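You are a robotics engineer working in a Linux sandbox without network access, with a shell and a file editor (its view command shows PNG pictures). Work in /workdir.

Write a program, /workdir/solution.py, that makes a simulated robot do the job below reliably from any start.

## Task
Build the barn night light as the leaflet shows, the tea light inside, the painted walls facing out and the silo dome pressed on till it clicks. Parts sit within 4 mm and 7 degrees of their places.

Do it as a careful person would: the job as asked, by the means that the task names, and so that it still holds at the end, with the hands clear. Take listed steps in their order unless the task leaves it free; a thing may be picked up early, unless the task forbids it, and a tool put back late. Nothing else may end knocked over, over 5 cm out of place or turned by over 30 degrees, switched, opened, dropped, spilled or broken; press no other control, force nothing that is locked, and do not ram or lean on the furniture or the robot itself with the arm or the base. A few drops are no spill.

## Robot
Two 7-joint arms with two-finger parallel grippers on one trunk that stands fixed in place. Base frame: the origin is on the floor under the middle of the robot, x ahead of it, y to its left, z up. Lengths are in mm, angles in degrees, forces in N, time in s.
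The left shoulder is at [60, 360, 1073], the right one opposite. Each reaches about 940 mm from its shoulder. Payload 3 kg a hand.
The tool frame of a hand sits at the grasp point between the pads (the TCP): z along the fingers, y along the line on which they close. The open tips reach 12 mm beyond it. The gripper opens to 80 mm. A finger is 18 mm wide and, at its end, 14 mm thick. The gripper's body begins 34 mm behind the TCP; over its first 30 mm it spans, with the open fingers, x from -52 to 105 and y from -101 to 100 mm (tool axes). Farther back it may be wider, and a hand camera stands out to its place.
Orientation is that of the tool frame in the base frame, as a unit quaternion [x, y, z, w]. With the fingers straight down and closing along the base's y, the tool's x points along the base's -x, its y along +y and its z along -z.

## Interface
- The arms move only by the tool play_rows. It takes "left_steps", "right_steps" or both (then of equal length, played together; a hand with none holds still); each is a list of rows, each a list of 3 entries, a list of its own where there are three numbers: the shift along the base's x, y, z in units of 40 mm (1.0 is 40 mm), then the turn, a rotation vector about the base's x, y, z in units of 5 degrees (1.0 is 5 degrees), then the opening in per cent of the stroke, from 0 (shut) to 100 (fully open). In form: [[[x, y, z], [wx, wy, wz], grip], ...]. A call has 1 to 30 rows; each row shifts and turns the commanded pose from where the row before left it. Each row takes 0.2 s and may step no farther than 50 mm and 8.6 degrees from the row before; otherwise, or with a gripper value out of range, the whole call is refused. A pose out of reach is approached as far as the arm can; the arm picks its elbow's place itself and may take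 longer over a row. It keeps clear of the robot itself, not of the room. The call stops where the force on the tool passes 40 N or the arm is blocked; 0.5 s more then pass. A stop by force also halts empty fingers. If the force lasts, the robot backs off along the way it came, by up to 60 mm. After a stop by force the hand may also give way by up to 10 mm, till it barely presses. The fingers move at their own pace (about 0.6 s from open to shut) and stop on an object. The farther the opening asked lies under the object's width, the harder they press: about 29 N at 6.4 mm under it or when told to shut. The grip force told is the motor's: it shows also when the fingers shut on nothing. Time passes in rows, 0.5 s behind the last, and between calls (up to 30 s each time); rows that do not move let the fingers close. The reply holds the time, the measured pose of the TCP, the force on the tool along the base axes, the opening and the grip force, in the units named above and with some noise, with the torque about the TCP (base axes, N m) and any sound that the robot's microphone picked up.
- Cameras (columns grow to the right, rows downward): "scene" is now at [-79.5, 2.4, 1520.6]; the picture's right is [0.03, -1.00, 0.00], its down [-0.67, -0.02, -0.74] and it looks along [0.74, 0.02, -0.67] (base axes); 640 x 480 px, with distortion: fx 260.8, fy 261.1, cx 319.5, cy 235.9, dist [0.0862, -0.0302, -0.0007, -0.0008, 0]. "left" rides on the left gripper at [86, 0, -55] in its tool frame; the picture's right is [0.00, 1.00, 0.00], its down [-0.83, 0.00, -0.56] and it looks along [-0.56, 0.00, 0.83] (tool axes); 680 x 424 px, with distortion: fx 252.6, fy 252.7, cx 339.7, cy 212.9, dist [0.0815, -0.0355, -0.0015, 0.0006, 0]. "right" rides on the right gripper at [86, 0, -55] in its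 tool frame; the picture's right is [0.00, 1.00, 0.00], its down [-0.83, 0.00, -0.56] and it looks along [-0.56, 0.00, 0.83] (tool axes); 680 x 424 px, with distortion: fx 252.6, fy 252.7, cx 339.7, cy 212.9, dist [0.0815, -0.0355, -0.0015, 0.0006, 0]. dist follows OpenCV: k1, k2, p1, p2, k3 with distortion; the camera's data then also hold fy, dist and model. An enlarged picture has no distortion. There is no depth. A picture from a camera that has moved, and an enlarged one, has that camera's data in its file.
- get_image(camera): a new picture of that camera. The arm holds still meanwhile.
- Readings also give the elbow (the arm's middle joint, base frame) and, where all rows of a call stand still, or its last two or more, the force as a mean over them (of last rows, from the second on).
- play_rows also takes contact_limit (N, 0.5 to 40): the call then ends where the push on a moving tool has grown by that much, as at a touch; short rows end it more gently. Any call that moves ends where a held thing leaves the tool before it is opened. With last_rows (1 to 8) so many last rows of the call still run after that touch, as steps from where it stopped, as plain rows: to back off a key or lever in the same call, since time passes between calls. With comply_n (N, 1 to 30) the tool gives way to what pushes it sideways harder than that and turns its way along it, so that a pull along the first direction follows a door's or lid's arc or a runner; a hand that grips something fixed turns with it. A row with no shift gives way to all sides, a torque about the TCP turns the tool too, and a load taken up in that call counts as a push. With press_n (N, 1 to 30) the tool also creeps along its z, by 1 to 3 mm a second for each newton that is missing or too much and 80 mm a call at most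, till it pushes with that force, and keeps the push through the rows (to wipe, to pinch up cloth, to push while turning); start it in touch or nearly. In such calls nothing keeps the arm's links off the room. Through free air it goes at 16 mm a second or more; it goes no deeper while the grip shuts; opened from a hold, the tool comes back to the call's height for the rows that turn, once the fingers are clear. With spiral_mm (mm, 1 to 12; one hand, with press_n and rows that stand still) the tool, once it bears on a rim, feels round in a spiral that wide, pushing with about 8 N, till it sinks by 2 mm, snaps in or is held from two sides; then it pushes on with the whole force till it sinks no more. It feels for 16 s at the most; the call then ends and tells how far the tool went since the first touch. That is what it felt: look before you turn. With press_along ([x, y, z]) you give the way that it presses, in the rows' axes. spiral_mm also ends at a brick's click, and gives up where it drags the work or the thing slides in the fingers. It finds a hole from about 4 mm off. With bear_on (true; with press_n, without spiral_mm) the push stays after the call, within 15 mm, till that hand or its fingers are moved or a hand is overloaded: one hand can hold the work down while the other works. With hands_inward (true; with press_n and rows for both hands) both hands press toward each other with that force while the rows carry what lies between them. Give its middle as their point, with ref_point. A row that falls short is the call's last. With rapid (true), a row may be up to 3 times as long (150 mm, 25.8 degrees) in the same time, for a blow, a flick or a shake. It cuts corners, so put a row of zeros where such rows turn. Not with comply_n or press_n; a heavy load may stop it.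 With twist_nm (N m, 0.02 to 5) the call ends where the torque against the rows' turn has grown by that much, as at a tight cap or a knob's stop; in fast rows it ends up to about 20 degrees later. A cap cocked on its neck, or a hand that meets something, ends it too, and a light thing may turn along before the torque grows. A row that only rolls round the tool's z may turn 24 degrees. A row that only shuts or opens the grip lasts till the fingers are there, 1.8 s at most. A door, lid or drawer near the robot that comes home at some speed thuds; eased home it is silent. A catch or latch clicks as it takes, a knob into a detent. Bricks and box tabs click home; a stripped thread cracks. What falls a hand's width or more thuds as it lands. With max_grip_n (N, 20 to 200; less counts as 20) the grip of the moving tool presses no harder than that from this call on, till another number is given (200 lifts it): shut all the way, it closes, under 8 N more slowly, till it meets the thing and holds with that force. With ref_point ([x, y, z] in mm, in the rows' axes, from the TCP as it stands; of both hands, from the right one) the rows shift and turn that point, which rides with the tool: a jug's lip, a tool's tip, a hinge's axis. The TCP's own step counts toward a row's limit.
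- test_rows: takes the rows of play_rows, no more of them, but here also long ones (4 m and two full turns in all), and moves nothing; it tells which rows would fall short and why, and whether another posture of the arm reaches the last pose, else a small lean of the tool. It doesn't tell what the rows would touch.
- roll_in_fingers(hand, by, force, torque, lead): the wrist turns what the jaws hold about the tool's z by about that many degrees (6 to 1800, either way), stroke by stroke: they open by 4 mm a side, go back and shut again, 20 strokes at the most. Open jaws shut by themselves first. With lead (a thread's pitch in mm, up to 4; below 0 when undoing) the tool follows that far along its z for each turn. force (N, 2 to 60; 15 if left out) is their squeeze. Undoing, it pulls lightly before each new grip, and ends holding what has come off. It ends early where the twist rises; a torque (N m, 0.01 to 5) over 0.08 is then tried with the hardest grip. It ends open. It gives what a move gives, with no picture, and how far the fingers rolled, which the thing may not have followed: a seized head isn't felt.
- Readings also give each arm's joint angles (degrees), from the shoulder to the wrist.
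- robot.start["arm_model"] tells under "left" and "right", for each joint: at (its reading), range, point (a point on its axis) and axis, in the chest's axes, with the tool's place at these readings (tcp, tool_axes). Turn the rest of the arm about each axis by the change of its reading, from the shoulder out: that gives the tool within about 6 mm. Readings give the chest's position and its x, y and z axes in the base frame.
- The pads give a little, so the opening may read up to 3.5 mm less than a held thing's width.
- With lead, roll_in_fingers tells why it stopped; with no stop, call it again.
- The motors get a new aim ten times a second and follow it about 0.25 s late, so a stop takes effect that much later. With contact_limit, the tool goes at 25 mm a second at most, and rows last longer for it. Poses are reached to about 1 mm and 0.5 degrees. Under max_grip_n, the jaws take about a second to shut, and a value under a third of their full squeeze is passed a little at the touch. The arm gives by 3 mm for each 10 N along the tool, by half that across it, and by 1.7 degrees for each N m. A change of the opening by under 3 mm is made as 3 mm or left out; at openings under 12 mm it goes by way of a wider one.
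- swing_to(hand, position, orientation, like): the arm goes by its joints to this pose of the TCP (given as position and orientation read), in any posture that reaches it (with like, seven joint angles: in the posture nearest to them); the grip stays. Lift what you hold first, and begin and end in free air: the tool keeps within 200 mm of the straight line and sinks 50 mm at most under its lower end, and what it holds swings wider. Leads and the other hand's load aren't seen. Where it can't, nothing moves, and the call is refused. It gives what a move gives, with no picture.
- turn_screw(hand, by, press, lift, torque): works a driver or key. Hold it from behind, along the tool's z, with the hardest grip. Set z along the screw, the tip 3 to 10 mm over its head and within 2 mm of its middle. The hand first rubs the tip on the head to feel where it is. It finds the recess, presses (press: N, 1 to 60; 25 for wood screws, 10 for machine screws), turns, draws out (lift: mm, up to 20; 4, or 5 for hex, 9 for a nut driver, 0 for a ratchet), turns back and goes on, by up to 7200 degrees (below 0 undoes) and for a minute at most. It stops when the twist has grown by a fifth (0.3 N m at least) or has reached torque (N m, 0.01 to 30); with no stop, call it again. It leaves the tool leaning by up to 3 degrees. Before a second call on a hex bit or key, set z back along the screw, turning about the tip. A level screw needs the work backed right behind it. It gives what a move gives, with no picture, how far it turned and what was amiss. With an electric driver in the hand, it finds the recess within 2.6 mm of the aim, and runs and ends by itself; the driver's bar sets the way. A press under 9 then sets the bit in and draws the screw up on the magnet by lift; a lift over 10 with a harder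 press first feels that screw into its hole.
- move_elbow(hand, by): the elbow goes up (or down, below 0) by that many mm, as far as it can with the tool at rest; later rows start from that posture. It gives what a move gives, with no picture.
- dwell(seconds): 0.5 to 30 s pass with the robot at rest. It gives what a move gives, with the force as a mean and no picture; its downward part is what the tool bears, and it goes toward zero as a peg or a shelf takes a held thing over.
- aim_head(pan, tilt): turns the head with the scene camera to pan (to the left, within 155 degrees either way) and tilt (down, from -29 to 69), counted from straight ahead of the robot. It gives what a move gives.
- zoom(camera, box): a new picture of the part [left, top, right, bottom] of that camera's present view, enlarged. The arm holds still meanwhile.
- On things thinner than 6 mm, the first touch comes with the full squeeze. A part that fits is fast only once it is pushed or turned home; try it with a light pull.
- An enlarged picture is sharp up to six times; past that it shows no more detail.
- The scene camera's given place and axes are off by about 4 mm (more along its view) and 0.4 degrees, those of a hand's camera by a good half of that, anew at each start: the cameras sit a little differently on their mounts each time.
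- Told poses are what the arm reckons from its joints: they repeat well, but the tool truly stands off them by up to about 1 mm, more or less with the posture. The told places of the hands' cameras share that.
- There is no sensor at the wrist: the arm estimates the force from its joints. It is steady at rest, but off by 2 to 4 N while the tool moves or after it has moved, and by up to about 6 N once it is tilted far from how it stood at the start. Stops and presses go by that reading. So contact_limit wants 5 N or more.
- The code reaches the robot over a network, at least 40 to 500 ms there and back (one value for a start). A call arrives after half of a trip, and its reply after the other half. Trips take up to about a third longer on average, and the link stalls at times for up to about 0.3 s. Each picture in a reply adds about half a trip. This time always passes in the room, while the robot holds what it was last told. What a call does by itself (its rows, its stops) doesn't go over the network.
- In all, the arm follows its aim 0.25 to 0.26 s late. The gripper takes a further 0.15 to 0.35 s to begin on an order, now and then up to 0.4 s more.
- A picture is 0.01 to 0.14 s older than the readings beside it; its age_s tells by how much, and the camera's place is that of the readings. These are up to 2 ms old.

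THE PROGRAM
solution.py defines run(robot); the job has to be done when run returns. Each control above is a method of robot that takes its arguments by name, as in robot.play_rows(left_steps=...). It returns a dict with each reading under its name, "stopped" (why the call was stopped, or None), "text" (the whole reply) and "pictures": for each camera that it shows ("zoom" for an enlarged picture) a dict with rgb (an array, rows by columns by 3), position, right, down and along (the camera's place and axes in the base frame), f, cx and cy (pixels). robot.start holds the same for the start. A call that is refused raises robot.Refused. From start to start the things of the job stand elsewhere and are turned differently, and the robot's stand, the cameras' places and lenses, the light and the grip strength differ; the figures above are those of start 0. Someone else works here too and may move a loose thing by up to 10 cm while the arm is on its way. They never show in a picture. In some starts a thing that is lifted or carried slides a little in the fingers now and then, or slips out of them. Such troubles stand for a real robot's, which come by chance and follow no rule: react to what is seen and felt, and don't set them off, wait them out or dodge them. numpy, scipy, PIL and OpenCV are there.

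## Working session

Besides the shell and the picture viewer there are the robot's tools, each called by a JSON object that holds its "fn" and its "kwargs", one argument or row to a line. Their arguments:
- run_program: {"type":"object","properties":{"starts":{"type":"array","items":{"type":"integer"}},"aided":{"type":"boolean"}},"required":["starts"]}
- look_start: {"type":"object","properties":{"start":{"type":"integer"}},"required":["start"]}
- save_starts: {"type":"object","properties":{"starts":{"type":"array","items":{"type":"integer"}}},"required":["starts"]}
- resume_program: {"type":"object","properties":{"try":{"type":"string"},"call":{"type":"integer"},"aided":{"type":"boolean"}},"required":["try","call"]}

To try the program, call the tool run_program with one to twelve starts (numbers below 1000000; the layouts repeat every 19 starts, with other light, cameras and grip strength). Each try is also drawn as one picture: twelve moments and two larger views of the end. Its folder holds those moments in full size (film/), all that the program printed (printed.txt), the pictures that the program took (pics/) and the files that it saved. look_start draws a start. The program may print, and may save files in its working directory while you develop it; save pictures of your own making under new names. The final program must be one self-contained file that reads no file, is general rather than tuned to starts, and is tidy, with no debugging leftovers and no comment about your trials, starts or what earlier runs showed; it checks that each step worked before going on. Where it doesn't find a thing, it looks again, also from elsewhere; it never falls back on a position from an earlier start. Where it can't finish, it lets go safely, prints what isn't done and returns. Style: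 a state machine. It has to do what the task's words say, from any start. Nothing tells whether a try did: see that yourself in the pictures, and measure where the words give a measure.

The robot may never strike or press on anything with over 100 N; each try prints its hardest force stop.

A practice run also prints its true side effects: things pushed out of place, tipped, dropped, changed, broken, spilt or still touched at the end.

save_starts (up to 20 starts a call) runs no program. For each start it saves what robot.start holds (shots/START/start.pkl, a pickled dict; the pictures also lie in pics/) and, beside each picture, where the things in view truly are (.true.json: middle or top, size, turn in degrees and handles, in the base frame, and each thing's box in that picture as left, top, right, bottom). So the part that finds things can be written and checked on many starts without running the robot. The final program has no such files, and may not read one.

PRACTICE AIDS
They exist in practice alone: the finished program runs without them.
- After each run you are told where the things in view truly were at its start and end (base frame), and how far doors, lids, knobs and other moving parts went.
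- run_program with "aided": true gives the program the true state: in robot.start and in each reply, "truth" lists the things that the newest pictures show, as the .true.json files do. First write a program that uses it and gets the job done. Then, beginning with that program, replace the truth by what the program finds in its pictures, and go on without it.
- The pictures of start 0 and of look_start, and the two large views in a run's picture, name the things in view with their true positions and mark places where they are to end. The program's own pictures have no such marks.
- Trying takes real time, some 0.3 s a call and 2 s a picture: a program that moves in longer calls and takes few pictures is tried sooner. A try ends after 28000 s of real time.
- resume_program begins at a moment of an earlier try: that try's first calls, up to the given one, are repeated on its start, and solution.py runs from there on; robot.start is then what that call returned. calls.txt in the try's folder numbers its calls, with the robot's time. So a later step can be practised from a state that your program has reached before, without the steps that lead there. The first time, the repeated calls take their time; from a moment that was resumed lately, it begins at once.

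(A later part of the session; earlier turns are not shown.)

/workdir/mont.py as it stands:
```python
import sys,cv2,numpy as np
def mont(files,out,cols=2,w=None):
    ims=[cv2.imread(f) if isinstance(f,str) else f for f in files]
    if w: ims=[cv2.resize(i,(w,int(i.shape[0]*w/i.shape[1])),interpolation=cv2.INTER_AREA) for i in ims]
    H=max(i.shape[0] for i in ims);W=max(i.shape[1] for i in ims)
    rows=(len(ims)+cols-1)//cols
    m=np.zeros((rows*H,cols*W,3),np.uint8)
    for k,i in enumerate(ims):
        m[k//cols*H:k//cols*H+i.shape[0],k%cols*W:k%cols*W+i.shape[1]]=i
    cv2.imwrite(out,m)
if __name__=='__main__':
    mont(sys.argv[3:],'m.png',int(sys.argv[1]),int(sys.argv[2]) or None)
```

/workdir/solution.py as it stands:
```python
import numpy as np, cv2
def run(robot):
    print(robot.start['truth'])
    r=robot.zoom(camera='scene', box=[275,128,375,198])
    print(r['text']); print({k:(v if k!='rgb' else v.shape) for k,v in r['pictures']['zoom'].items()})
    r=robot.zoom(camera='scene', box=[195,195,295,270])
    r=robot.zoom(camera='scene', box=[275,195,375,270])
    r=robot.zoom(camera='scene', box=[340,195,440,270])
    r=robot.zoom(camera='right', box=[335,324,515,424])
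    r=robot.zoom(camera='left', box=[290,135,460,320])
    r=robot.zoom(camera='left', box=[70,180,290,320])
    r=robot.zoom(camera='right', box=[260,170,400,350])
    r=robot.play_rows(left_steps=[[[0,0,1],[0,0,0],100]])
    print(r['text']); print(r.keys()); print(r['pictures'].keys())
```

```bash
cd /workdir; cat > dev.py <<'E'
import json,numpy as np,cv2
def load(path):
    p=json.load(open(path+'.json'))
    p={k:(np.array(v,float) if isinstance(v,list) else v) for k,v in p.items()}
    p['rgb']=cv2.imread(path+'.png')[:,:,::-1].copy()
    return p
def ray(p,u,v):
    d=p['along']+p['right']*(u-p['cx'])/p['f']+p['down']*(v-p['cy'])/p.get('fy',p['f'])
    return d/np.linalg.norm(d)
def onz(p,u,v,z):
    d=ray(p,u,v); return p['position']+d*(z-p['position'][2])/d[2]
def proj(p,P):
    d=np.asarray(P,float)-p['position']; z=d@p['along']
    return np.stack([p['cx']+p['f']*(d@p['right'])/z,p['cy']+p.get('fy',p['f'])*(d@p['down'])/z],-1)
def tri(obs):
    A=np.zeros((3,3));b=np.zeros(3)
    for p,u,v in obs:
        d=ray(p,u,v);M=np.eye(3)-np.outer(d,d);A+=M;b+=M@p['position']
    return np.linalg.solve(A,b)
E
python3 -c "
from dev import *
p=load('runs/002_start0/pics/001_zoom')
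print(onz(p,77,463,740),onz(p,582,443,740))
for z in (900,950,1000): print(onz(p,53,77,z),onz(p,582,63,z))
"
```

```text
[1082.95988289  208.04611011  740.        ] [1125.07559484 -213.41152082  740.        ]
[1493.99681879  267.42679233  900.        ] [1543.08271714 -237.48328055  900.        ]
[1367.22459684  246.07432759  950.        ] [1412.35578215 -218.15655798  950.        ]
[1240.4523749   224.72186285 1000.        ] [1281.62884716 -198.82983541 1000.        ]
```

```bash
cd /workdir; cat > exlib.py <<'E'
import numpy as np, cv2
from scipy.spatial.transform import Rotation as Rot
DOWN=Rot.from_quat([0,1,0,0])
def ori(yaw=0,pitch=0):
    return Rot.from_euler('z',yaw,degrees=True)*Rot.from_euler('y',-pitch,degrees=True)*DOWN
class X:
    def __init__(s,robot):
        s.r=robot; s.st=dict(robot.start); s.grip={h:s.st[h+'_opening']/0.8 for h in('left','right')}
        for h in s.grip: s.grip[h]=min(100,max(0,s.grip[h]))
    def call(s,name,**k):
        r=getattr(s.r,name)(**k); s.st.update(r); return r
    def pos(s,h): return np.array(s.st[h+'_position'])
    def rot(s,h): return Rot.from_quat(s.st[h+'_orientation'])
    def move(s,h,p=None,R=None,g=None,step=35,astep=7,hold=1,**k):
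        p0,R0=s.pos(h),s.rot(h)
        d=np.zeros(3) if p is None else np.array(p,float)-p0
        w=np.zeros(3) if R is None else (R*R0.inv()).as_rotvec(degrees=True)
        if g is not None: s.grip[h]=g/0.8
        n=int(max(1,np.ceil(np.linalg.norm(d)/step),np.ceil(np.linalg.norm(w)/astep)))
        rows=[[list(d/n/40),list(w/n/5),s.grip[h]]]*n+[[[0,0,0],[0,0,0],s.grip[h]]]*hold
        for i in range(0,len(rows),30):
            r=s.call('play_rows',**{h+'_steps':rows[i:i+30]},**k)
            if r['stopped']: print('STOP',r['stopped']); break
        return r
    def show(s,h,tag=''):
        print(tag,h,s.st['time'],s.pos(h),np.round((s.rot(h)*DOWN.inv()).as_euler('xyz',degrees=True),2),'F',s.st[h+'_wrist_force'],'T',s.st[h+'_torque'],'o',s.st[h+'_opening'],s.st[h+'_grasp_force'])
    def zoom(s,cam,c,w):
        W,H=(640,480) if cam=='scene' else (680,424)
        h=w*H/W
        x=min(max(c[0]-w/2,0),W-w);y=min(max(c[1]-h/2,0),H-h)
        return s.call('zoom',camera=cam,box=[int(x),int(y),int(x+w),int(y+h)])['pictures']['zoom']
    def cam(s,h):
        R=s.rot(h);return dict(position=s.pos(h)+R.apply([86,0,-55]),right=R.apply([0,1,0]),down=R.apply([-.827,0,-.5623]),along=R.apply([-.5623,0,.827]))
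    def look(s,h,P,span):
        c=s.cam(h);d=np.array(P,float)-c['position'];z=d@c['along']
        return s.zoom(h,(340+252.6*(d@c['right'])/z,213+252.6*(d@c['down'])/z),min(680,span*252.6/z))
    def aim(s,h,P,dist,yaw=0,pitch=0):
        R=ori(yaw,pitch); al=R.apply([-.5623,0,.827])
        return s.move(h,np.array(P)-al*dist-R.apply([86,0,-55]),R)
E
cat exlib.py > solution.py; cat >> solution.py <<'E'
def run(robot):
    x=X(robot)
    x.move('left',[450,500,1100]);x.show('left')
    x.move('right',[800,0,1000],ori(0,40));x.show('right')
    x.call('get_image',camera='right')
    bl=np.array([1083,208,740.]);br=np.array([1125,-213,740.]);up=np.array([80,8,290.])
    for r in (0.74,0.46,0.17):
        for c in (0.14,0.38,0.62,0.86):
            x.look('right',bl+(br-bl)*c+up*r,175)
E
```

```text
(no output)
```

{"fn": "run_program", "kwargs": {
  "starts": [0]
}}

```text
start 0: the program ran to its end; ended at 11 s after 15 calls; force stops 0; side effects: none; picture: runs/004_start0/film.png
truly, at the start (base frame, mm): barn base board middle [803.0, 5.0, 801.0], turned -101.0 degrees; barn gable middle [842.0, 392.0, 802.0], turned -98.0 degrees; barn gable middle [824.0, 265.0, 802.0], turned -98.0 degrees; barn side wall middle [772.0, 401.0, 780.0], turned -98.0 degrees; barn side wall middle [755.0, 275.0, 780.0], turned -98.0 degrees; plywood pine middle [708.0, 447.0, 791.0], turned -98.0 degrees; plywood pine middle [681.0, 248.0, 791.0], turned -98.0 degrees; plywood sunflower middle [699.0, 379.0, 782.0], turned -98.0 degrees; plywood sunflower middle [690.0, 316.0, 782.0], turned -98.0 degrees; picket fence middle [641.0, 437.0, 772.0], turned -98.0 degrees; picket fence middle [619.0, 275.0, 772.0], turned -98.0 degrees; battery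 tea light middle [650.0, 13.0, 757.0], turned -92.0 degrees; barn roof middle [928.0, -264.0, 777.0], turned -87.0 degrees; cupola middle [629.0, 112.0, 754.0], turned -85.0 degrees; heart finial middle [630.0, 356.0, 768.0], turned -98.0 degrees; silo ring middle [646.0, -196.0, 755.0], turned -85.0 degrees
truly, at the end (base frame, mm): barn base board middle [803.0, 5.0, 801.0], turned -101.0 degrees; barn gable middle [842.0, 392.0, 802.0], turned -98.0 degrees; barn gable middle [824.0, 265.0, 802.0], turned -98.0 degrees; barn side wall middle [772.0, 401.0, 780.0], turned -98.0 degrees; barn side wall middle [755.0, 275.0, 780.0], turned -98.0 degrees; plywood pine middle [708.0, 447.0, 791.0], turned -98.0 degrees; plywood pine middle [681.0, 248.0, 791.0], turned -98.0 degrees; plywood sunflower middle [699.0, 379.0, 782.0], turned -98.0 degrees; plywood sunflower middle [690.0, 316.0, 782.0], turned -98.0 degrees; picket fence middle [641.0, 437.0, 772.0], turned -98.0 degrees; picket fence middle [619.0, 275.0, 772.0], turned -98.0 degrees; battery tea light middle [650.0, 13.0, 757.0], turned -92.0 degrees; barn roof middle [928.0, -264.0, 777.0], turned -87.0 degrees; cupola middle [629.0, 112.0, 754.0], turned -85.0 degrees; heart finial middle [630.0, 356.0, 768.0], turned -98.0 degrees; silo ring middle [646.0, -196.0, 755.0], turned -85.0 degrees
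 left 2.3 [ 449.1  500.5 1099.8] [-0.11  0.    0.  ] F [0.4, 0.5, 0.0] T [0.0, -0.1, -0.04] o 80.0 0.1
 right 5.7 [ 7.996e+02 -2.000e-01  9.996e+02] [  0.05 -40.13  -0.14] F [-0.9, -1.1, -0.8] T [0.06, -0.25, -0.05] o 80.0 0.1
```

```bash
cd /workdir; ls runs/004_start0/pics | grep png | tr '\n' ' '; python3 mont.py 2 0 runs/004_start0/pics/00[2-7]_zoom.png; cp m.png m1.png; python3 mont.py 2 0 runs/004_start0/pics/00[89]_zoom.png runs/004_start0/pics/01*_zoom.png
```

```text
000_left.png 000_right.png 000_scene.png 004_right.png 005_zoom.png 006_zoom.png 007_zoom.png 008_zoom.png 009_zoom.png 010_zoom.png 011_zoom.png 012_zoom.png 013_zoom.png 014_zoom.png 015_zoom.png 016_zoom.png 
```

View /workdir/m1.png

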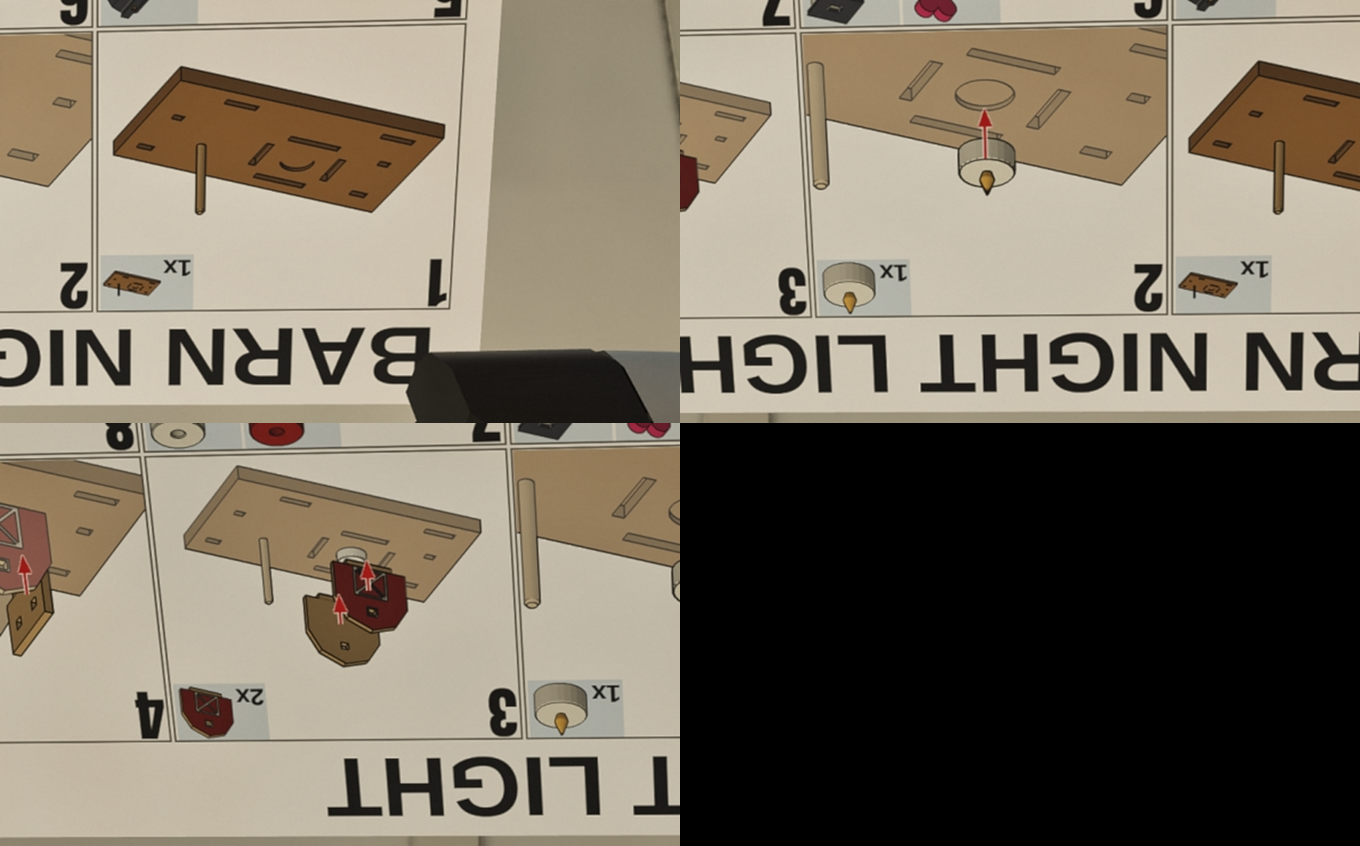

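View /workdir/m.png

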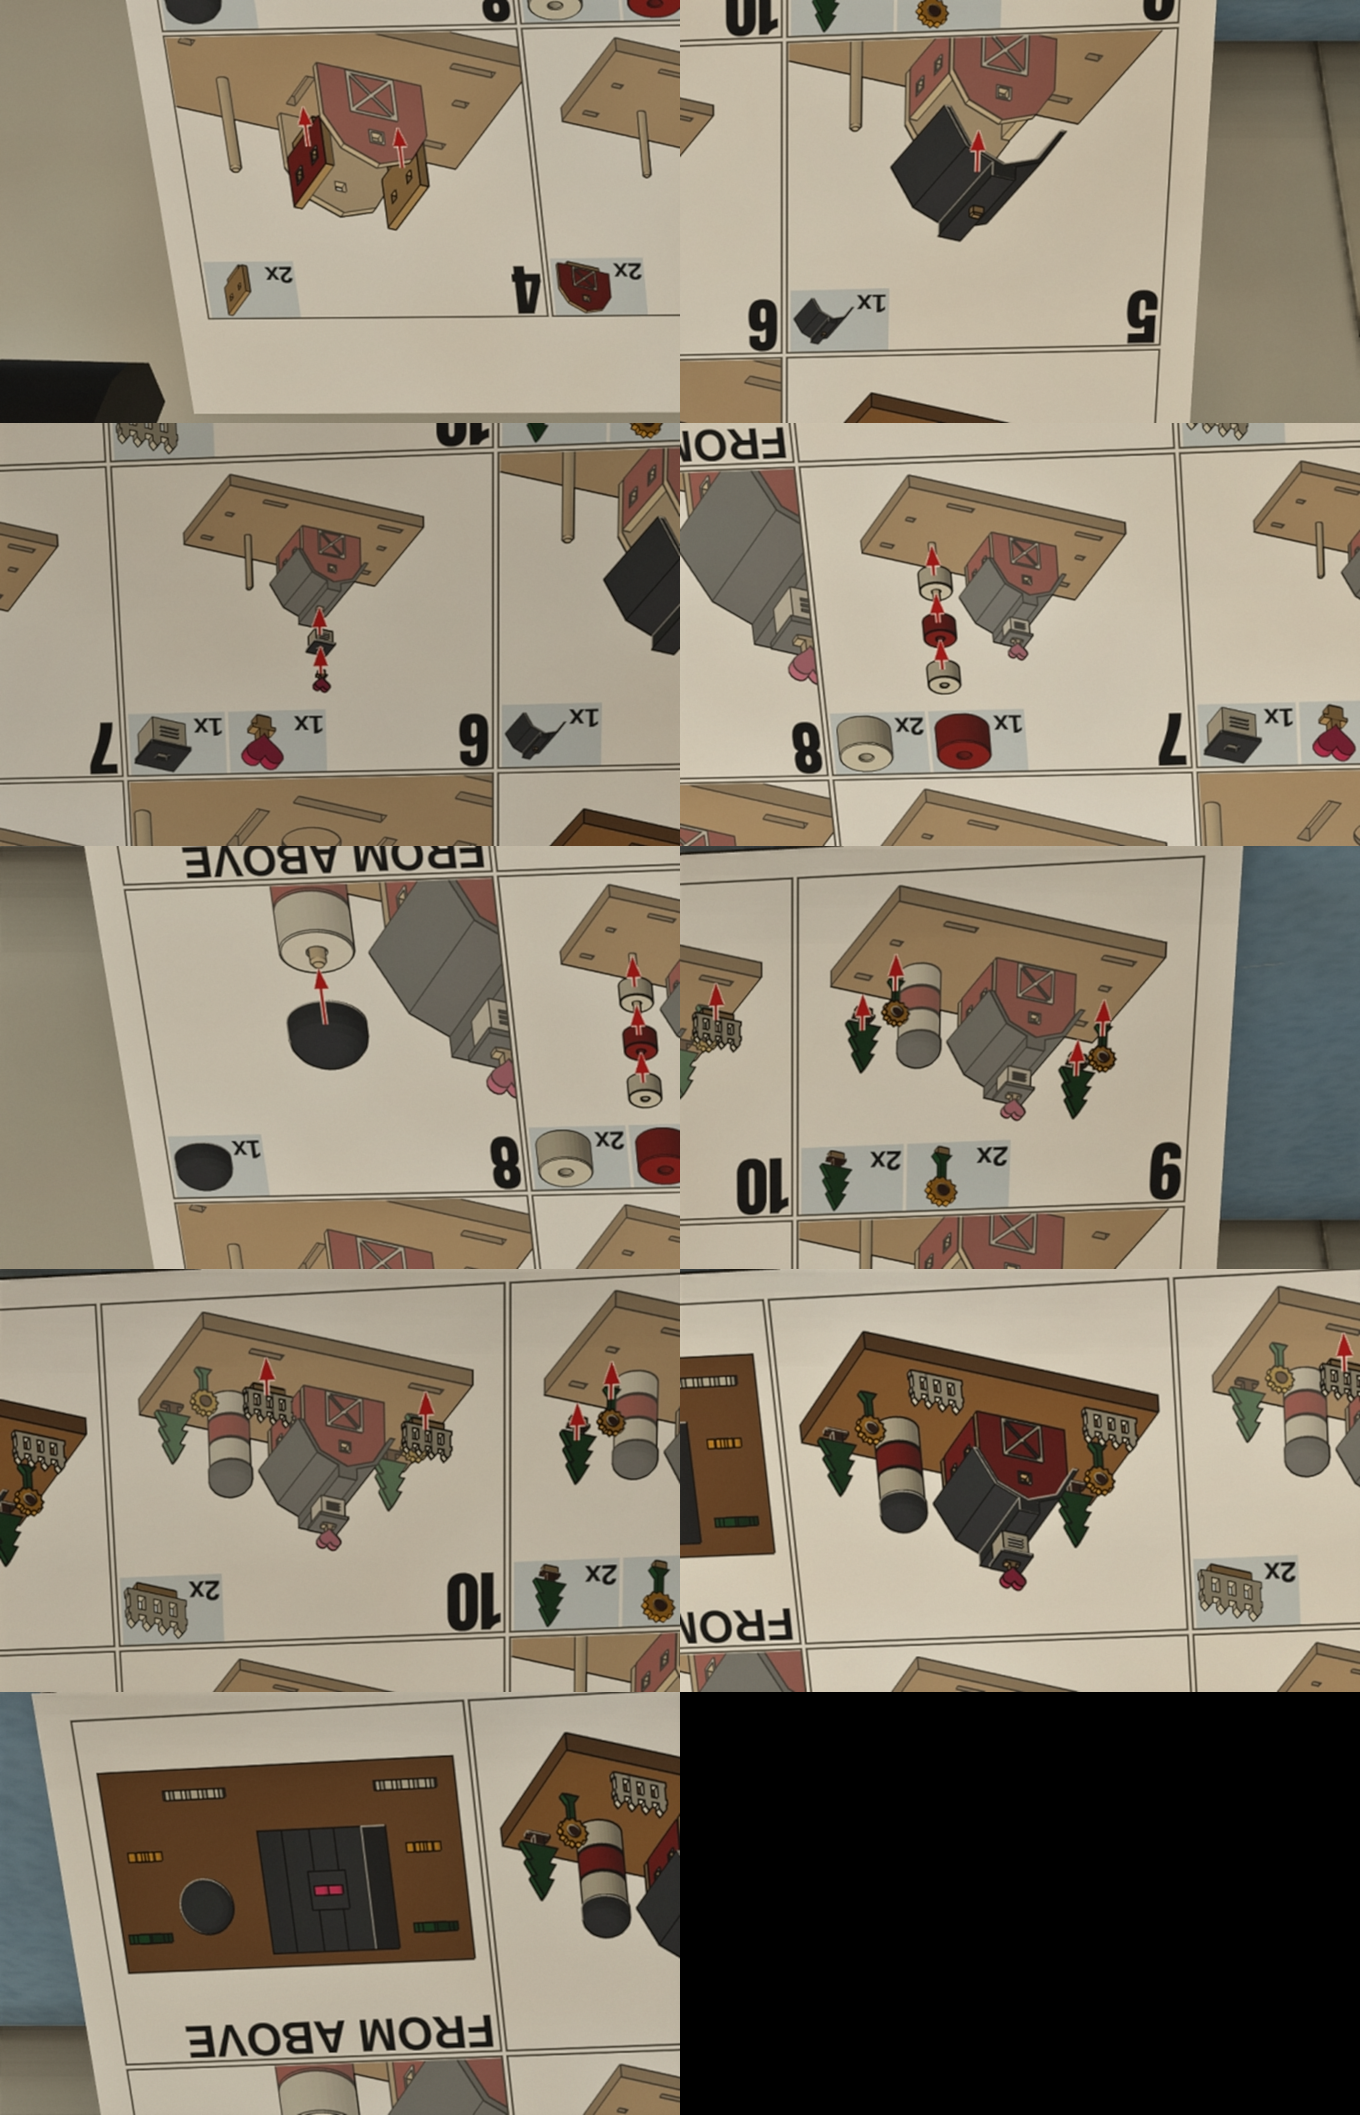

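```bash
cd /workdir; cat exlib.py > solution.py; cat >> solution.py <<'E'
def run(robot):
    x=X(robot)
    x.move('left',[450,500,1100])
    B=np.array([803,5,757.])
    # board, straight from above and obliquely
    for P,d,yaw,pit in [(B+[0,0,0],330,0,-10),(B+[0,0,0],330,60,5),(B+[0,0,0],330,-30,25)]:
        x.aim('right',P,d,yaw,pit);x.show('right')
        x.look('right',B,430)
        x.look('right',B+[15,80,0],230)
        x.look('right',B+[-15,-80,0],230)
    RF=np.array([928,-264,790.])
    for d,yaw,pit in [(260,0,0),(260,0,45),(260,-50,20)]:
        x.aim('right',RF,d,yaw,pit);x.show('right')
        x.look('right',RF,220)
    x.move('right',[600,-200,950],ori(0,0))
    x.aim('right',[700,-230,750],260,0,20);x.show('right')
    x.look('right',[646,-196,755],120)
    x.look('right',[780,-300,755],160)
    x.aim('right',[640,60,750],230,0,10);x.show('right')
    x.look('right',[650,13,757],100)
    x.look('right',[629,112,757],100)
    x.move('right',[500,-300,1050],ori(0,0))
    K=np.array([730,340,780.])
    x.aim('left',K,330,-8,25);x.show('left')
    x.look('left',K,400)
    x.look('left',[824,265,802],200)
    x.look('left',[755,275,780],140)
    x.look('left',[685,280,790],170)
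    x.look('left',[625,310,770],160)
    for h in ('left',):
        for z in (780,850):
          for xx in (820,840,850,860,870):
            x.move('left',[600,360,1000],ori(90,0)) if (z,xx)==(780,820) else None
            d=(np.array([xx,360,z])-x.pos('left'))/40
            print(xx,z,robot.test_rows(left_steps=[[list(d),[0,0,0],100]])['text'])
E
```

```text
(no output)
```

{"fn": "run_program", "kwargs": {
  "starts": [0],
  "aided": true
}}

```text
start 0: the program ran to its end; ended at 50 s after 44 calls; force stops 0; side effects: none; picture: runs/005_start0/film.png
truly, at the start (base frame, mm): barn base board middle [803.0, 5.0, 801.0], turned -101.0 degrees; barn gable middle [842.0, 392.0, 802.0], turned -98.0 degrees; barn gable middle [824.0, 265.0, 802.0], turned -98.0 degrees; barn side wall middle [772.0, 401.0, 780.0], turned -98.0 degrees; barn side wall middle [755.0, 275.0, 780.0], turned -98.0 degrees; plywood pine middle [708.0, 447.0, 791.0], turned -98.0 degrees; plywood pine middle [681.0, 248.0, 791.0], turned -98.0 degrees; plywood sunflower middle [699.0, 379.0, 782.0], turned -98.0 degrees; plywood sunflower middle [690.0, 316.0, 782.0], turned -98.0 degrees; picket fence middle [641.0, 437.0, 772.0], turned -98.0 degrees; picket fence middle [619.0, 275.0, 772.0], turned -98.0 degrees; battery tea light middle [650.0, 13.0, 757.0], turned -92.0 degrees; barn roof middle [928.0, -264.0, 777.0], turned -87.0 degrees; cupola middle [629.0, 112.0, 754.0], turned -85.0 degrees; heart finial middle [630.0, 356.0, 768.0], turned -98.0 degrees; silo ring middle [646.0, -196.0, 755.0], turned -85.0 degrees
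truly, at the end (base frame, mm): barn base board middle [803.0, 5.0, 801.0], turned -101.0 degrees; barn gable middle [842.0, 392.0, 802.0], turned -98.0 degrees; barn gable middle [824.0, 265.0, 802.0], turned -98.0 degrees; barn side wall middle [772.0, 401.0, 780.0], turned -98.0 degrees; barn side wall middle [755.0, 275.0, 780.0], turned -98.0 degrees; plywood pine middle [708.0, 447.0, 791.0], turned -98.0 degrees; plywood pine middle [681.0, 248.0, 791.0], turned -98.0 degrees; plywood sunflower middle [699.0, 379.0, 782.0], turned -98.0 degrees; plywood sunflower middle [690.0, 316.0, 782.0], turned -98.0 degrees; picket fence middle [641.0, 437.0, 772.0], turned -98.0 degrees; picket fence middle [619.0, 275.0, 772.0], turned -98.0 degrees; battery tea light middle [650.0, 13.0, 757.0], turned -92.0 degrees; barn roof middle [928.0, -264.0, 777.0], turned -87.0 degrees; cupola middle [629.0, 112.0, 754.0], turned -85.0 degrees; heart finial middle [630.0, 356.0, 768.0], turned -98.0 degrees; silo ring middle [646.0, -196.0, 755.0], turned -85.0 degrees
 right 5.6 [734.1  -3.2 990.7] [-0.02  9.52 -0.23] F [1.1, -0.4, -1.0] T [-0.11, 0.02, -0.01] o 80.0 0.1
 right 9.6 [744.1 -98.3 966. ] [-0.24 -4.76 60.23] F [1.4, 1.3, -0.3] T [-0.26, 0.16, 0.11] o 80.0 0.1
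 right 14.6 [644.2  96.6 913.4] [  0.44 -25.23 -30.02] F [0.9, -0.8, -0.4] T [0.07, -0.18, 0.02] o 80.0 0.1
 right 19.5 [ 858.4 -249.3  947.7] [-0.33 -1.04 -1.49] F [1.5, -1.1, 0.7] T [-0.03, 0.04, 0.05] o 80.0 0.1
 right 22.8 [ 772.  -263.5  861.1] [  0.21 -44.77  -0.21] F [-2.1, -1.7, 1.3] T [0.13, -0.35, 0.04] o 80.0 0.0
 right 25.9 [ 856.1 -179.2  918.6] [ -0.12 -20.24 -49.83] F [0.8, -1.3, 0.9] T [-0.17, -0.2, -0.08] o 80.0 0.0
 right 30.5 [ 588.7 -229.6  880.1] [  0.24 -19.7   -0.04] F [0.7, 0.9, 0.2] T [-0.27, -0.03, 0.01] o 80.0 0.0
 right 34.1 [574.1  60.5 875.4] [ 1.000e-02 -1.033e+01 -1.200e-01] F [0.0, -3.2, -1.5] T [0.28, -0.15, 0.08] o 80.0 0.0
 left 41.2 [549.9 365.2 935.2] [  0.13 -25.    -8.02] F [-0.7, 0.0, -0.7] T [-0.06, -0.09, 0.07] o 80.0 0.1
820 780 every row is in reach
840 780 every row is in reach
850 780 every row is in reach
860 780 every row is in reach
870 780 left hand would fall short: row 1 (row 1: the arm is stretched; short by 9.0 mm and 0.0 degrees; no clear posture reaches the last pose from here; it does with the tool turned by [0.0, -30.0, 0.0] degrees about the base axes)
820 850 every row is in reach
840 850 every row is in reach
850 850 every row is in reach
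860 850 every row is in reach
870 850 every row is in reach
```

```bash
cd /workdir; cd runs/005_start0/pics; F=($(ls *_zoom.png)); echo ${F[@]}; cd /workdir; P=runs/005_start0/pics; python3 mont.py 2 0 $P/${F[0]} $P/${F[1]} $P/${F[2]} $P/${F[6]}; cp m.png m1.png;  python3 mont.py 2 0 $P/${F[9]} $P/${F[10]} $P/${F[11]} $P/${F[12]} $P/${F[13]} $P/${F[14]}; cp m.png m2.png; python3 mont.py 2 0 $P/${F[15]} $P/${F[16]} $P/${F[17]} $P/${F[18]} $P/${F[19]} $P/${F[20]}
```

```text
004_zoom.png 005_zoom.png 006_zoom.png 008_zoom.png 009_zoom.png 010_zoom.png 013_zoom.png 014_zoom.png 015_zoom.png 018_zoom.png 021_zoom.png 023_zoom.png 027_zoom.png 028_zoom.png 031_zoom.png 032_zoom.png 036_zoom.png 037_zoom.png 038_zoom.png 039_zoom.png 040_zoom.png
```

View /workdir/m1.png

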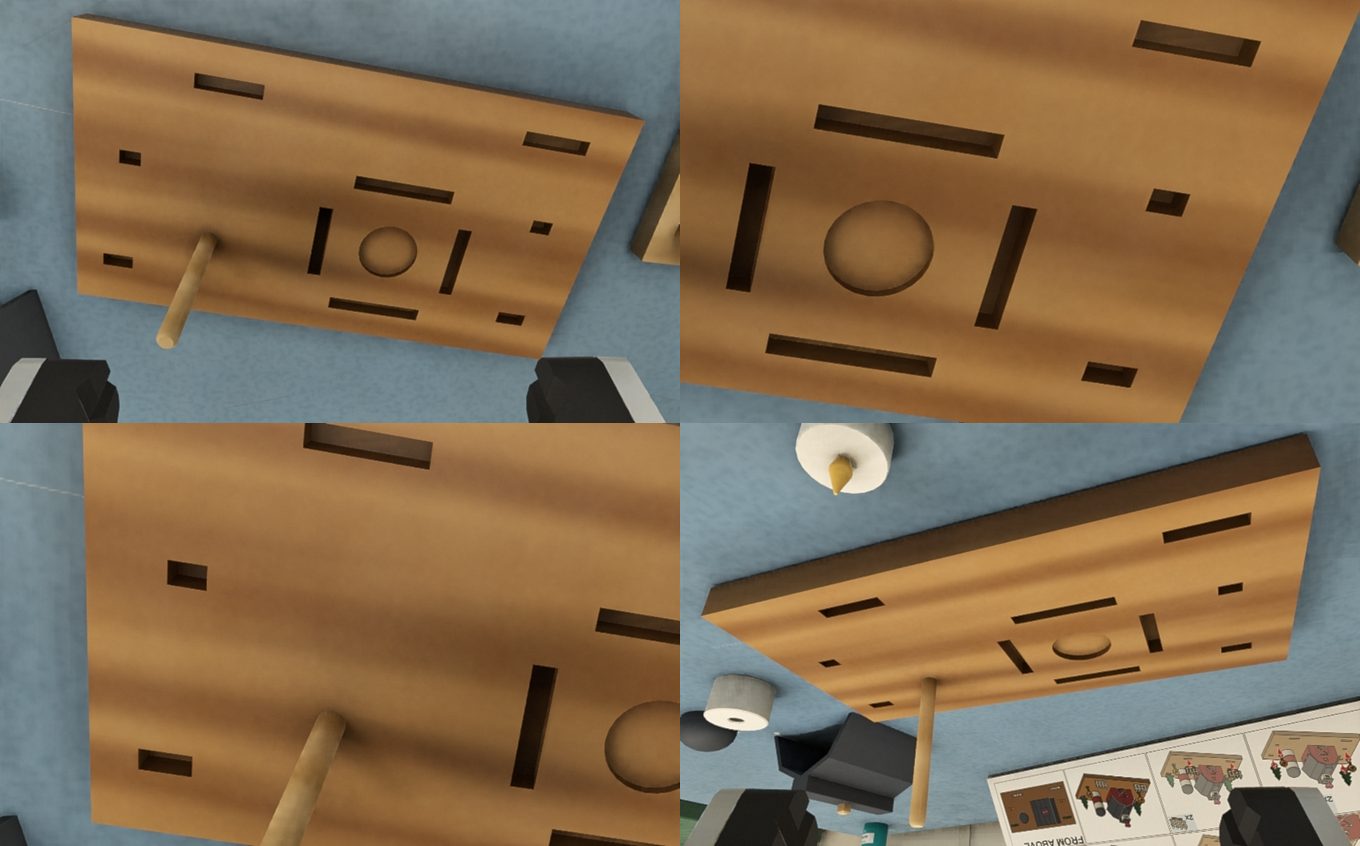

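View /workdir/m2.png

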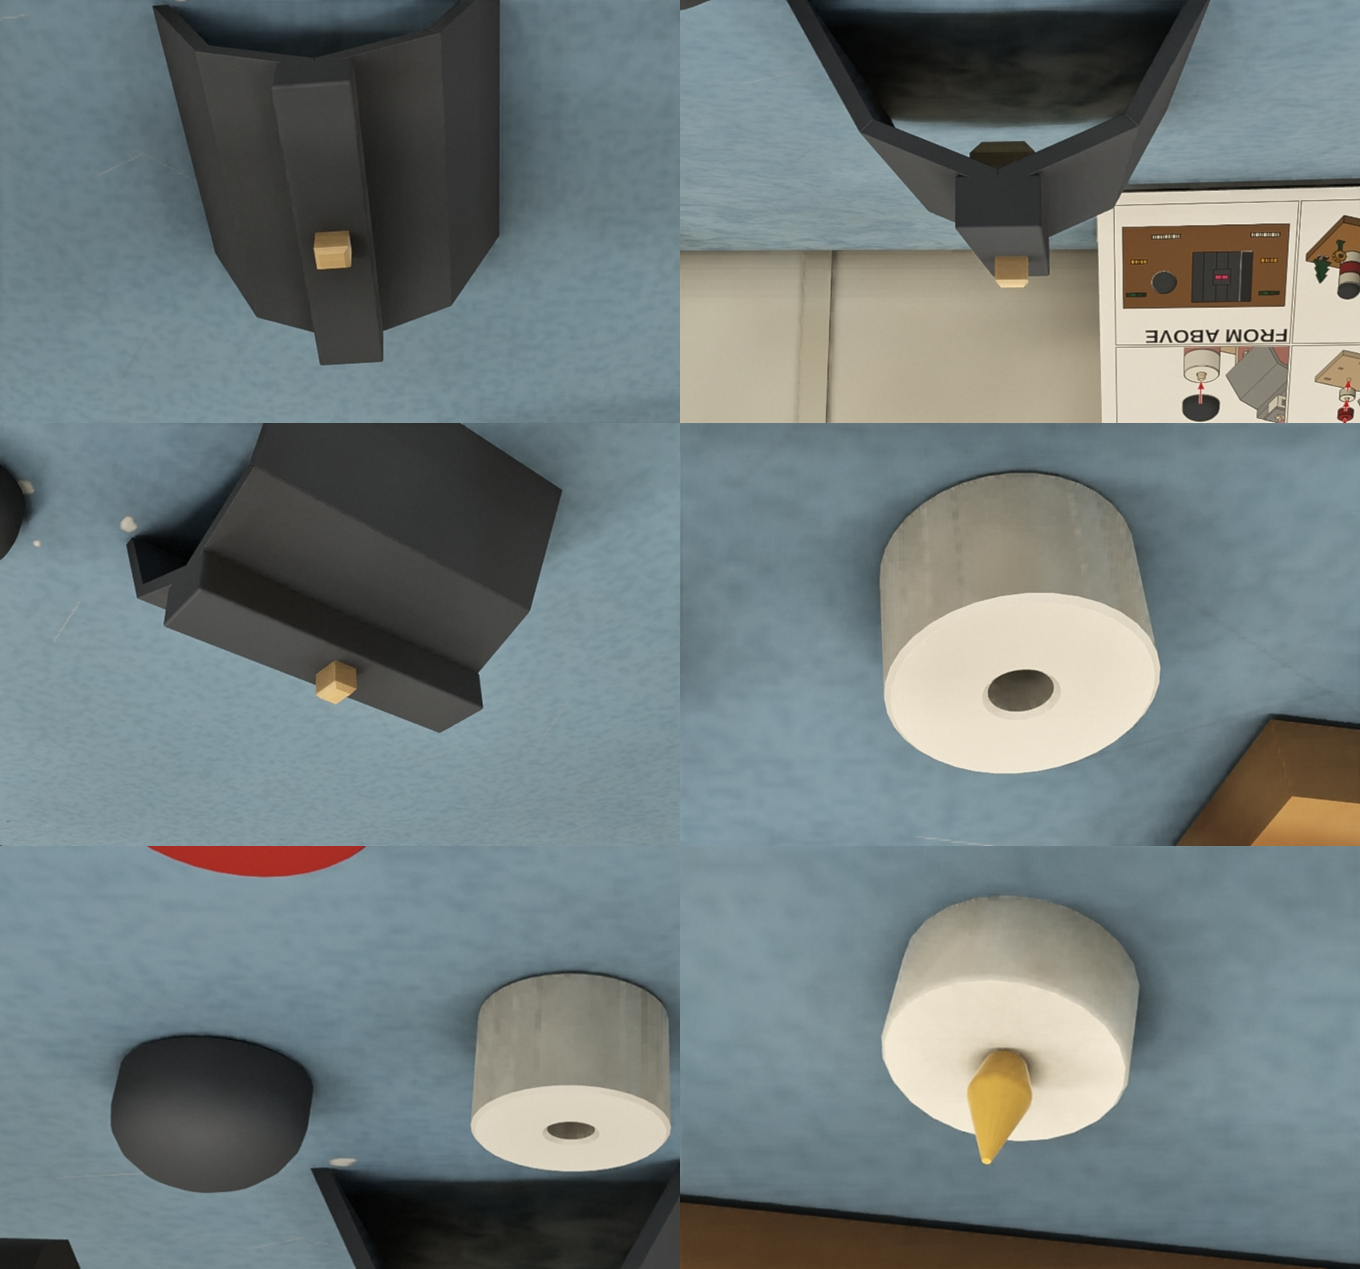

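View /workdir/m.png

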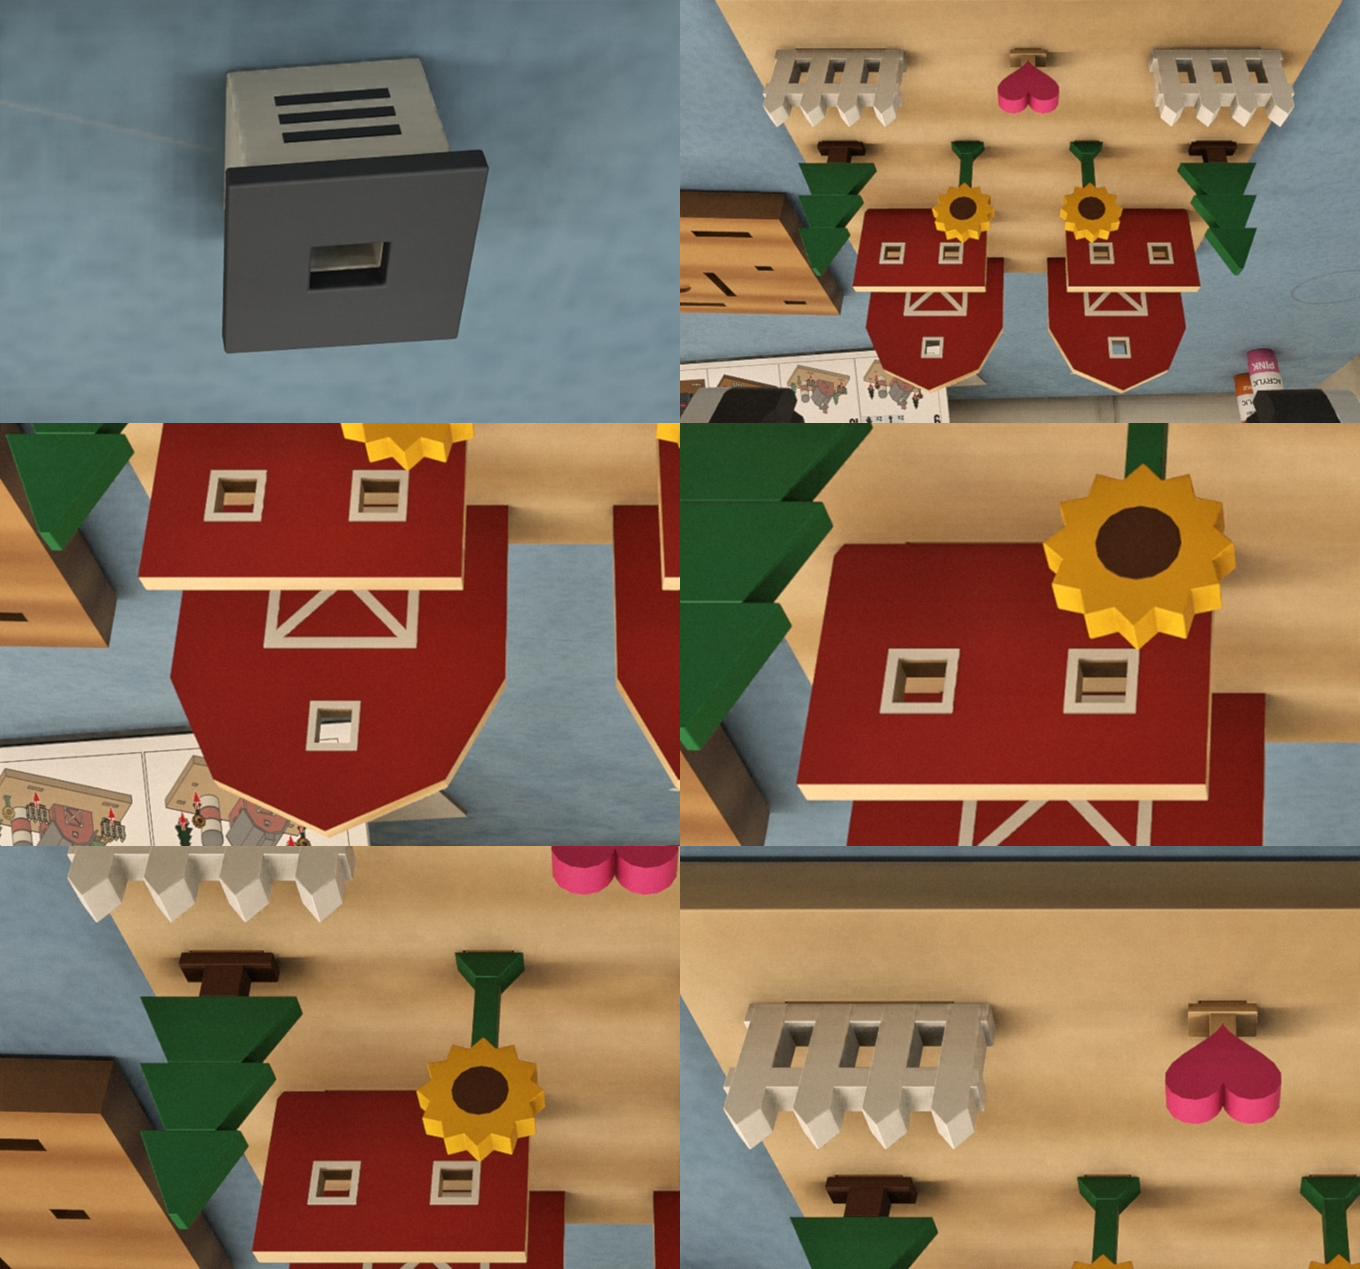

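```bash
cd /workdir; cat exlib.py > solution.py; cat >> solution.py <<'E'
def run(robot):
    x=X(robot)
    np.set_printoptions(suppress=True)
    x.move('left',[560,360,850],ori(-8,0),g=0);x.show('left')
    x.call('get_image',camera='left')
    r=x.move('left',[560,360,730],contact_limit=6,step=10);x.show('left');print(r['text'])
    x.move('left',x.pos('left')+[0,0,6]);x.show('left')
    for i in range(8):
        r=x.move('left',x.pos('left')+[8,-1,0],contact_limit=20,step=3);x.show('left')
        if r['stopped']: break
    x.move('left',x.pos('left')+[-20,0,0]);x.move('left',x.pos('left')+[0,0,200])
    x.call('get_image',camera='left')
    x.move('right',[690,-70,850],ori(-11,0),g=0);x.show('right')
    x.move('right',[690,-70,759]);x.show('right')
    for i in range(6):
        r=x.move('right',x.pos('right')+[8,-1,0],contact_limit=20,step=3);x.show('right')
        if r['stopped']: break
    x.move('right',x.pos('right')+[-20,0,0]);x.move('right',x.pos('right')+[0,0,200])
    x.call('get_image',camera='scene')
E
```

```text
(no output)
```

{"fn": "run_program", "kwargs": {
  "starts": [0],
  "aided": true
}}

```text
start 0: the program ran to its end; ended at 44 s after 26 calls; force stops 1, the hardest at 40 N; side effects: none; picture: runs/006_start0/film.png
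truly, at the start (base frame, mm): barn base board middle [803.0, 5.0, 801.0], turned -101.0 degrees; barn gable middle [842.0, 392.0, 802.0], turned -98.0 degrees; barn gable middle [824.0, 265.0, 802.0], turned -98.0 degrees; barn side wall middle [772.0, 401.0, 780.0], turned -98.0 degrees; barn side wall middle [755.0, 275.0, 780.0], turned -98.0 degrees; plywood pine middle [708.0, 447.0, 791.0], turned -98.0 degrees; plywood pine middle [681.0, 248.0, 791.0], turned -98.0 degrees; plywood sunflower middle [699.0, 379.0, 782.0], turned -98.0 degrees; plywood sunflower middle [690.0, 316.0, 782.0], turned -98.0 degrees; picket fence middle [641.0, 437.0, 772.0], turned -98.0 degrees; picket fence middle [619.0, 275.0, 772.0], turned -98.0 degrees; battery tea light middle [650.0, 13.0, 757.0], turned -92.0 degrees; barn roof middle [928.0, -264.0, 777.0], turned -87.0 degrees; cupola middle [629.0, 112.0, 754.0], turned -85.0 degrees; heart finial middle [630.0, 356.0, 768.0], turned -98.0 degrees; silo ring middle [646.0, -196.0, 755.0], turned -85.0 degrees
truly, at the end (base frame, mm): barn base board middle [841.0, 5.0, 801.0], turned -94.0 degrees; barn gable middle [874.0, 388.0, 802.0], turned -98.0 degrees; barn gable middle [856.0, 261.0, 802.0], turned -98.0 degrees; barn side wall middle [804.0, 397.0, 780.0], turned -98.0 degrees; barn side wall middle [787.0, 271.0, 780.0], turned -98.0 degrees; plywood pine middle [740.0, 442.0, 791.0], turned -98.0 degrees; plywood pine middle [713.0, 245.0, 791.0], turned -98.0 degrees; plywood sunflower middle [731.0, 375.0, 782.0], turned -98.0 degrees; plywood sunflower middle [723.0, 312.0, 782.0], turned -98.0 degrees; picket fence middle [673.0, 433.0, 772.0], turned -97.0 degrees; picket fence middle [651.0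, 271.0, 772.0], turned -98.0 degrees; battery tea light middle [650.0, 13.0, 757.0], turned -92.0 degrees; barn roof middle [928.0, -264.0, 777.0], turned -87.0 degrees; cupola middle [629.0, 112.0, 754.0], turned -85.0 degrees; heart finial middle [663.0, 352.0, 768.0], turned -98.0 degrees; silo ring middle [646.0, -196.0, 755.0], turned -85.0 degrees
.9, 360.1, 1305.8]
right_position: [509.9, -234.9, 1064.8]
right_orientation: [0.0, 1.0, 0.001, -0.001]
right_wrist_force: [-0.3, 0.4, 0.4]
right_torque: [-0.25, 0.07, 0.04]
right_opening: 80.0
right_grasp_force: 0.1
right_joint angles: [8.1, -13.4, 7.1, 134.4, 2.1, 59.0, 13.8]
right_elbow: [65.2, -349.0, 1399.0]
left joints allow a turn about the tool's z of: [240.0, -170.0]
chest position: [-0.0, -0.1, 1073.1]
chest axes: [[1.0, 0.0, 0.0], [0.0, 1.0, 0.0], [0.0, 0.0, 1.0]]
head pan, tilt: [1.6, 41.9]
stops so far: 1, the hardest at 40 N
stopped in row 12 (left hand): the force on the tool passed its limit at 40 N (the readings are from after the stop); the commanded pose is now the measured one
 left 8.9 [559.8 359.9 758.4] [-0.12  0.11 -8.02] F [0.3, 0.7, -2.3] T [-0.12, 0.04, -0.1] o 0.0 0.1
 left 10.5 [568.3 359.1 758.4] [-0.12  0.11 -8.02] F [-1.3, -0.2, -1.8] T [-0.18, -0.14, -0.05] o 0.0 0.0
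 left 12.1 [576.3 358.2 758.3] [-0.12  0.11 -8.02] F [-1.0, 0.9, -1.3] T [-0.22, -0.2, 0.03] o 0.0 0.1
 left 13.7 [584.3 357.  758. ] [-0.12  0.11 -8.02] F [-0.4, 0.9, -0.2] T [-0.25, -0.12, 0.09] o 0.0 0.0
 left 15.2 [590.8 356.4 758.5] [-0.14  0.33 -7.91] F [-7.7, 0.5, 1.1] T [-0.2, -0.19, 0.1] o 0.0 0.0
 left 16.8 [598.2 355.7 758.2] [-0.14  0.33 -7.91] F [-8.8, 1.0, 2.1] T [-0.25, -0.23, 0.09] o 0.0 0.1
 left 18.4 [606.7 354.9 758. ] [-0.13  0.22 -7.91] F [-7.0, 2.2, 1.7] T [-0.36, -0.07, 0.02] o 0.0 0.2
 left 20.0 [614.4 353.9 758.2] [-0.14  0.33 -7.91] F [-7.9, 0.3, 2.9] T [-0.32, -0.17, 0.01] o 0.0 0.3
 left 21.6 [623.1 353.  758.2] [-0.14  0.33 -7.91] F [-8.1, -1.1, 1.8] T [-0.18, -0.08, 0.02] o 0.0 0.1
 right 28.4 [689.3 -69.7 849. ] [ -0.25   0.21 -10.91] F [-0.2, -1.6, -0.2] T [0.03, -0.19, 0.04] o 0.0 23.2
 right 30.1 [690.6 -70.1 759.4] [ -0.13   0.1  -10.91] F [0.8, 1.6, -0.8] T [-0.33, -0.01, -0.03] o 0.0 22.4
 right 31.8 [696.8 -69.9 759.9] [ -0.14   0.22 -10.78] F [-4.6, 1.9, -0.4] T [-0.36, -0.06, 0.1] o 0.0 22.7
 right 33.4 [705.1 -70.8 760.6] [ -0.14   0.22 -10.67] F [-6.4, 1.5, 2.6] T [-0.52, -0.15, 0.21] o 0.0 22.4
 right 35.0 [712.9 -71.7 760.6] [ -0.01   0.11 -10.55] F [-6.2, 1.5, 1.9] T [-0.31, -0.15, -0.02] o 0.0 22.8
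 right 36.6 [721.2 -72.6 760.9] [ -0.01   0.11 -10.67] F [-5.6, 1.3, 2.8] T [-0.37, -0.06, 0.17] o 0.0 22.3
 right 38.2 [729.6 -73.7 760.8] [ -0.12   0.1  -10.67] F [-4.5, -0.7, 3.4] T [-0.12, 0.04, 0.15] o 0.0 22.9
 right 39.8 [737.2 -74.3 761. ] [ -0.12   0.1  -10.55] F [-3.0, 1.4, 3.9] T [-0.26, 0.18, 0.13] o 0.0 22.9
```

```bash
cd /workdir; cat exlib.py > solution.py; cat >> solution.py <<'E'
def run(robot):
    x=X(robot)
    np.set_printoptions(suppress=True)
    H=np.array([600,120,950.])
    x.move('right',[600,-300,1000]);x.aim('right',H+[0,0,20],400,90,55.8);x.show('right')
    for yaw,g in ((0,80),(90,80),(90,8),(-90,8)):
        x.move('left',H,ori(yaw/2,0));x.move('left',H,ori(yaw,0),g=g,hold=4);x.show('left')
        x.look('right',H+[0,0,70],420)
        x.look('right',H+[0,0,15],270)
    x.call('get_image',camera='left')
    def pick(p,yaw,pitch=0,g0=30,back=True):
        p=np.array(p,float)
        x.move('left',[p[0]-20,p[1],960],ori(yaw,pitch),g=g0);x.move('left',p+[0,0,40]);x.move('left',p,step=10);x.show('left','at')
        x.move('left',g=0,hold=6);x.show('left','shut')
        p=x.pos('left');R=x.rot('left')
        x.move('left',p+[0,0,20],step=4);x.show('left','up');x.move('left',[p[0]-30,p[1],970])
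        x.move('left',[600,-20,990],ori(0,0));x.show('left')
        x.call('get_image',camera='left')
        x.look('right',x.pos('left')+[0,0,-35],220)
        x.move('left',[600,-20,990],ori(90,0));x.show('left')
        x.look('right',x.pos('left')+[0,0,-35],220)
        x.move('left',[p[0]-30,p[1],970],R);x.move('left',p+[0,0,20]);x.move('left',p+[0,0,12],R);x.move('left',p,step=2,contact_limit=10);x.show('left','back')
        x.move('left',g=g0,hold=4);x.move('left',[p[0]-20,p[1],960])
    pick([824,265,840],82)
    pick([681,248,822],82)
    pick([690,316,805],82)
    pick([630,356,785],82)
E
```

```text
(no output)
```

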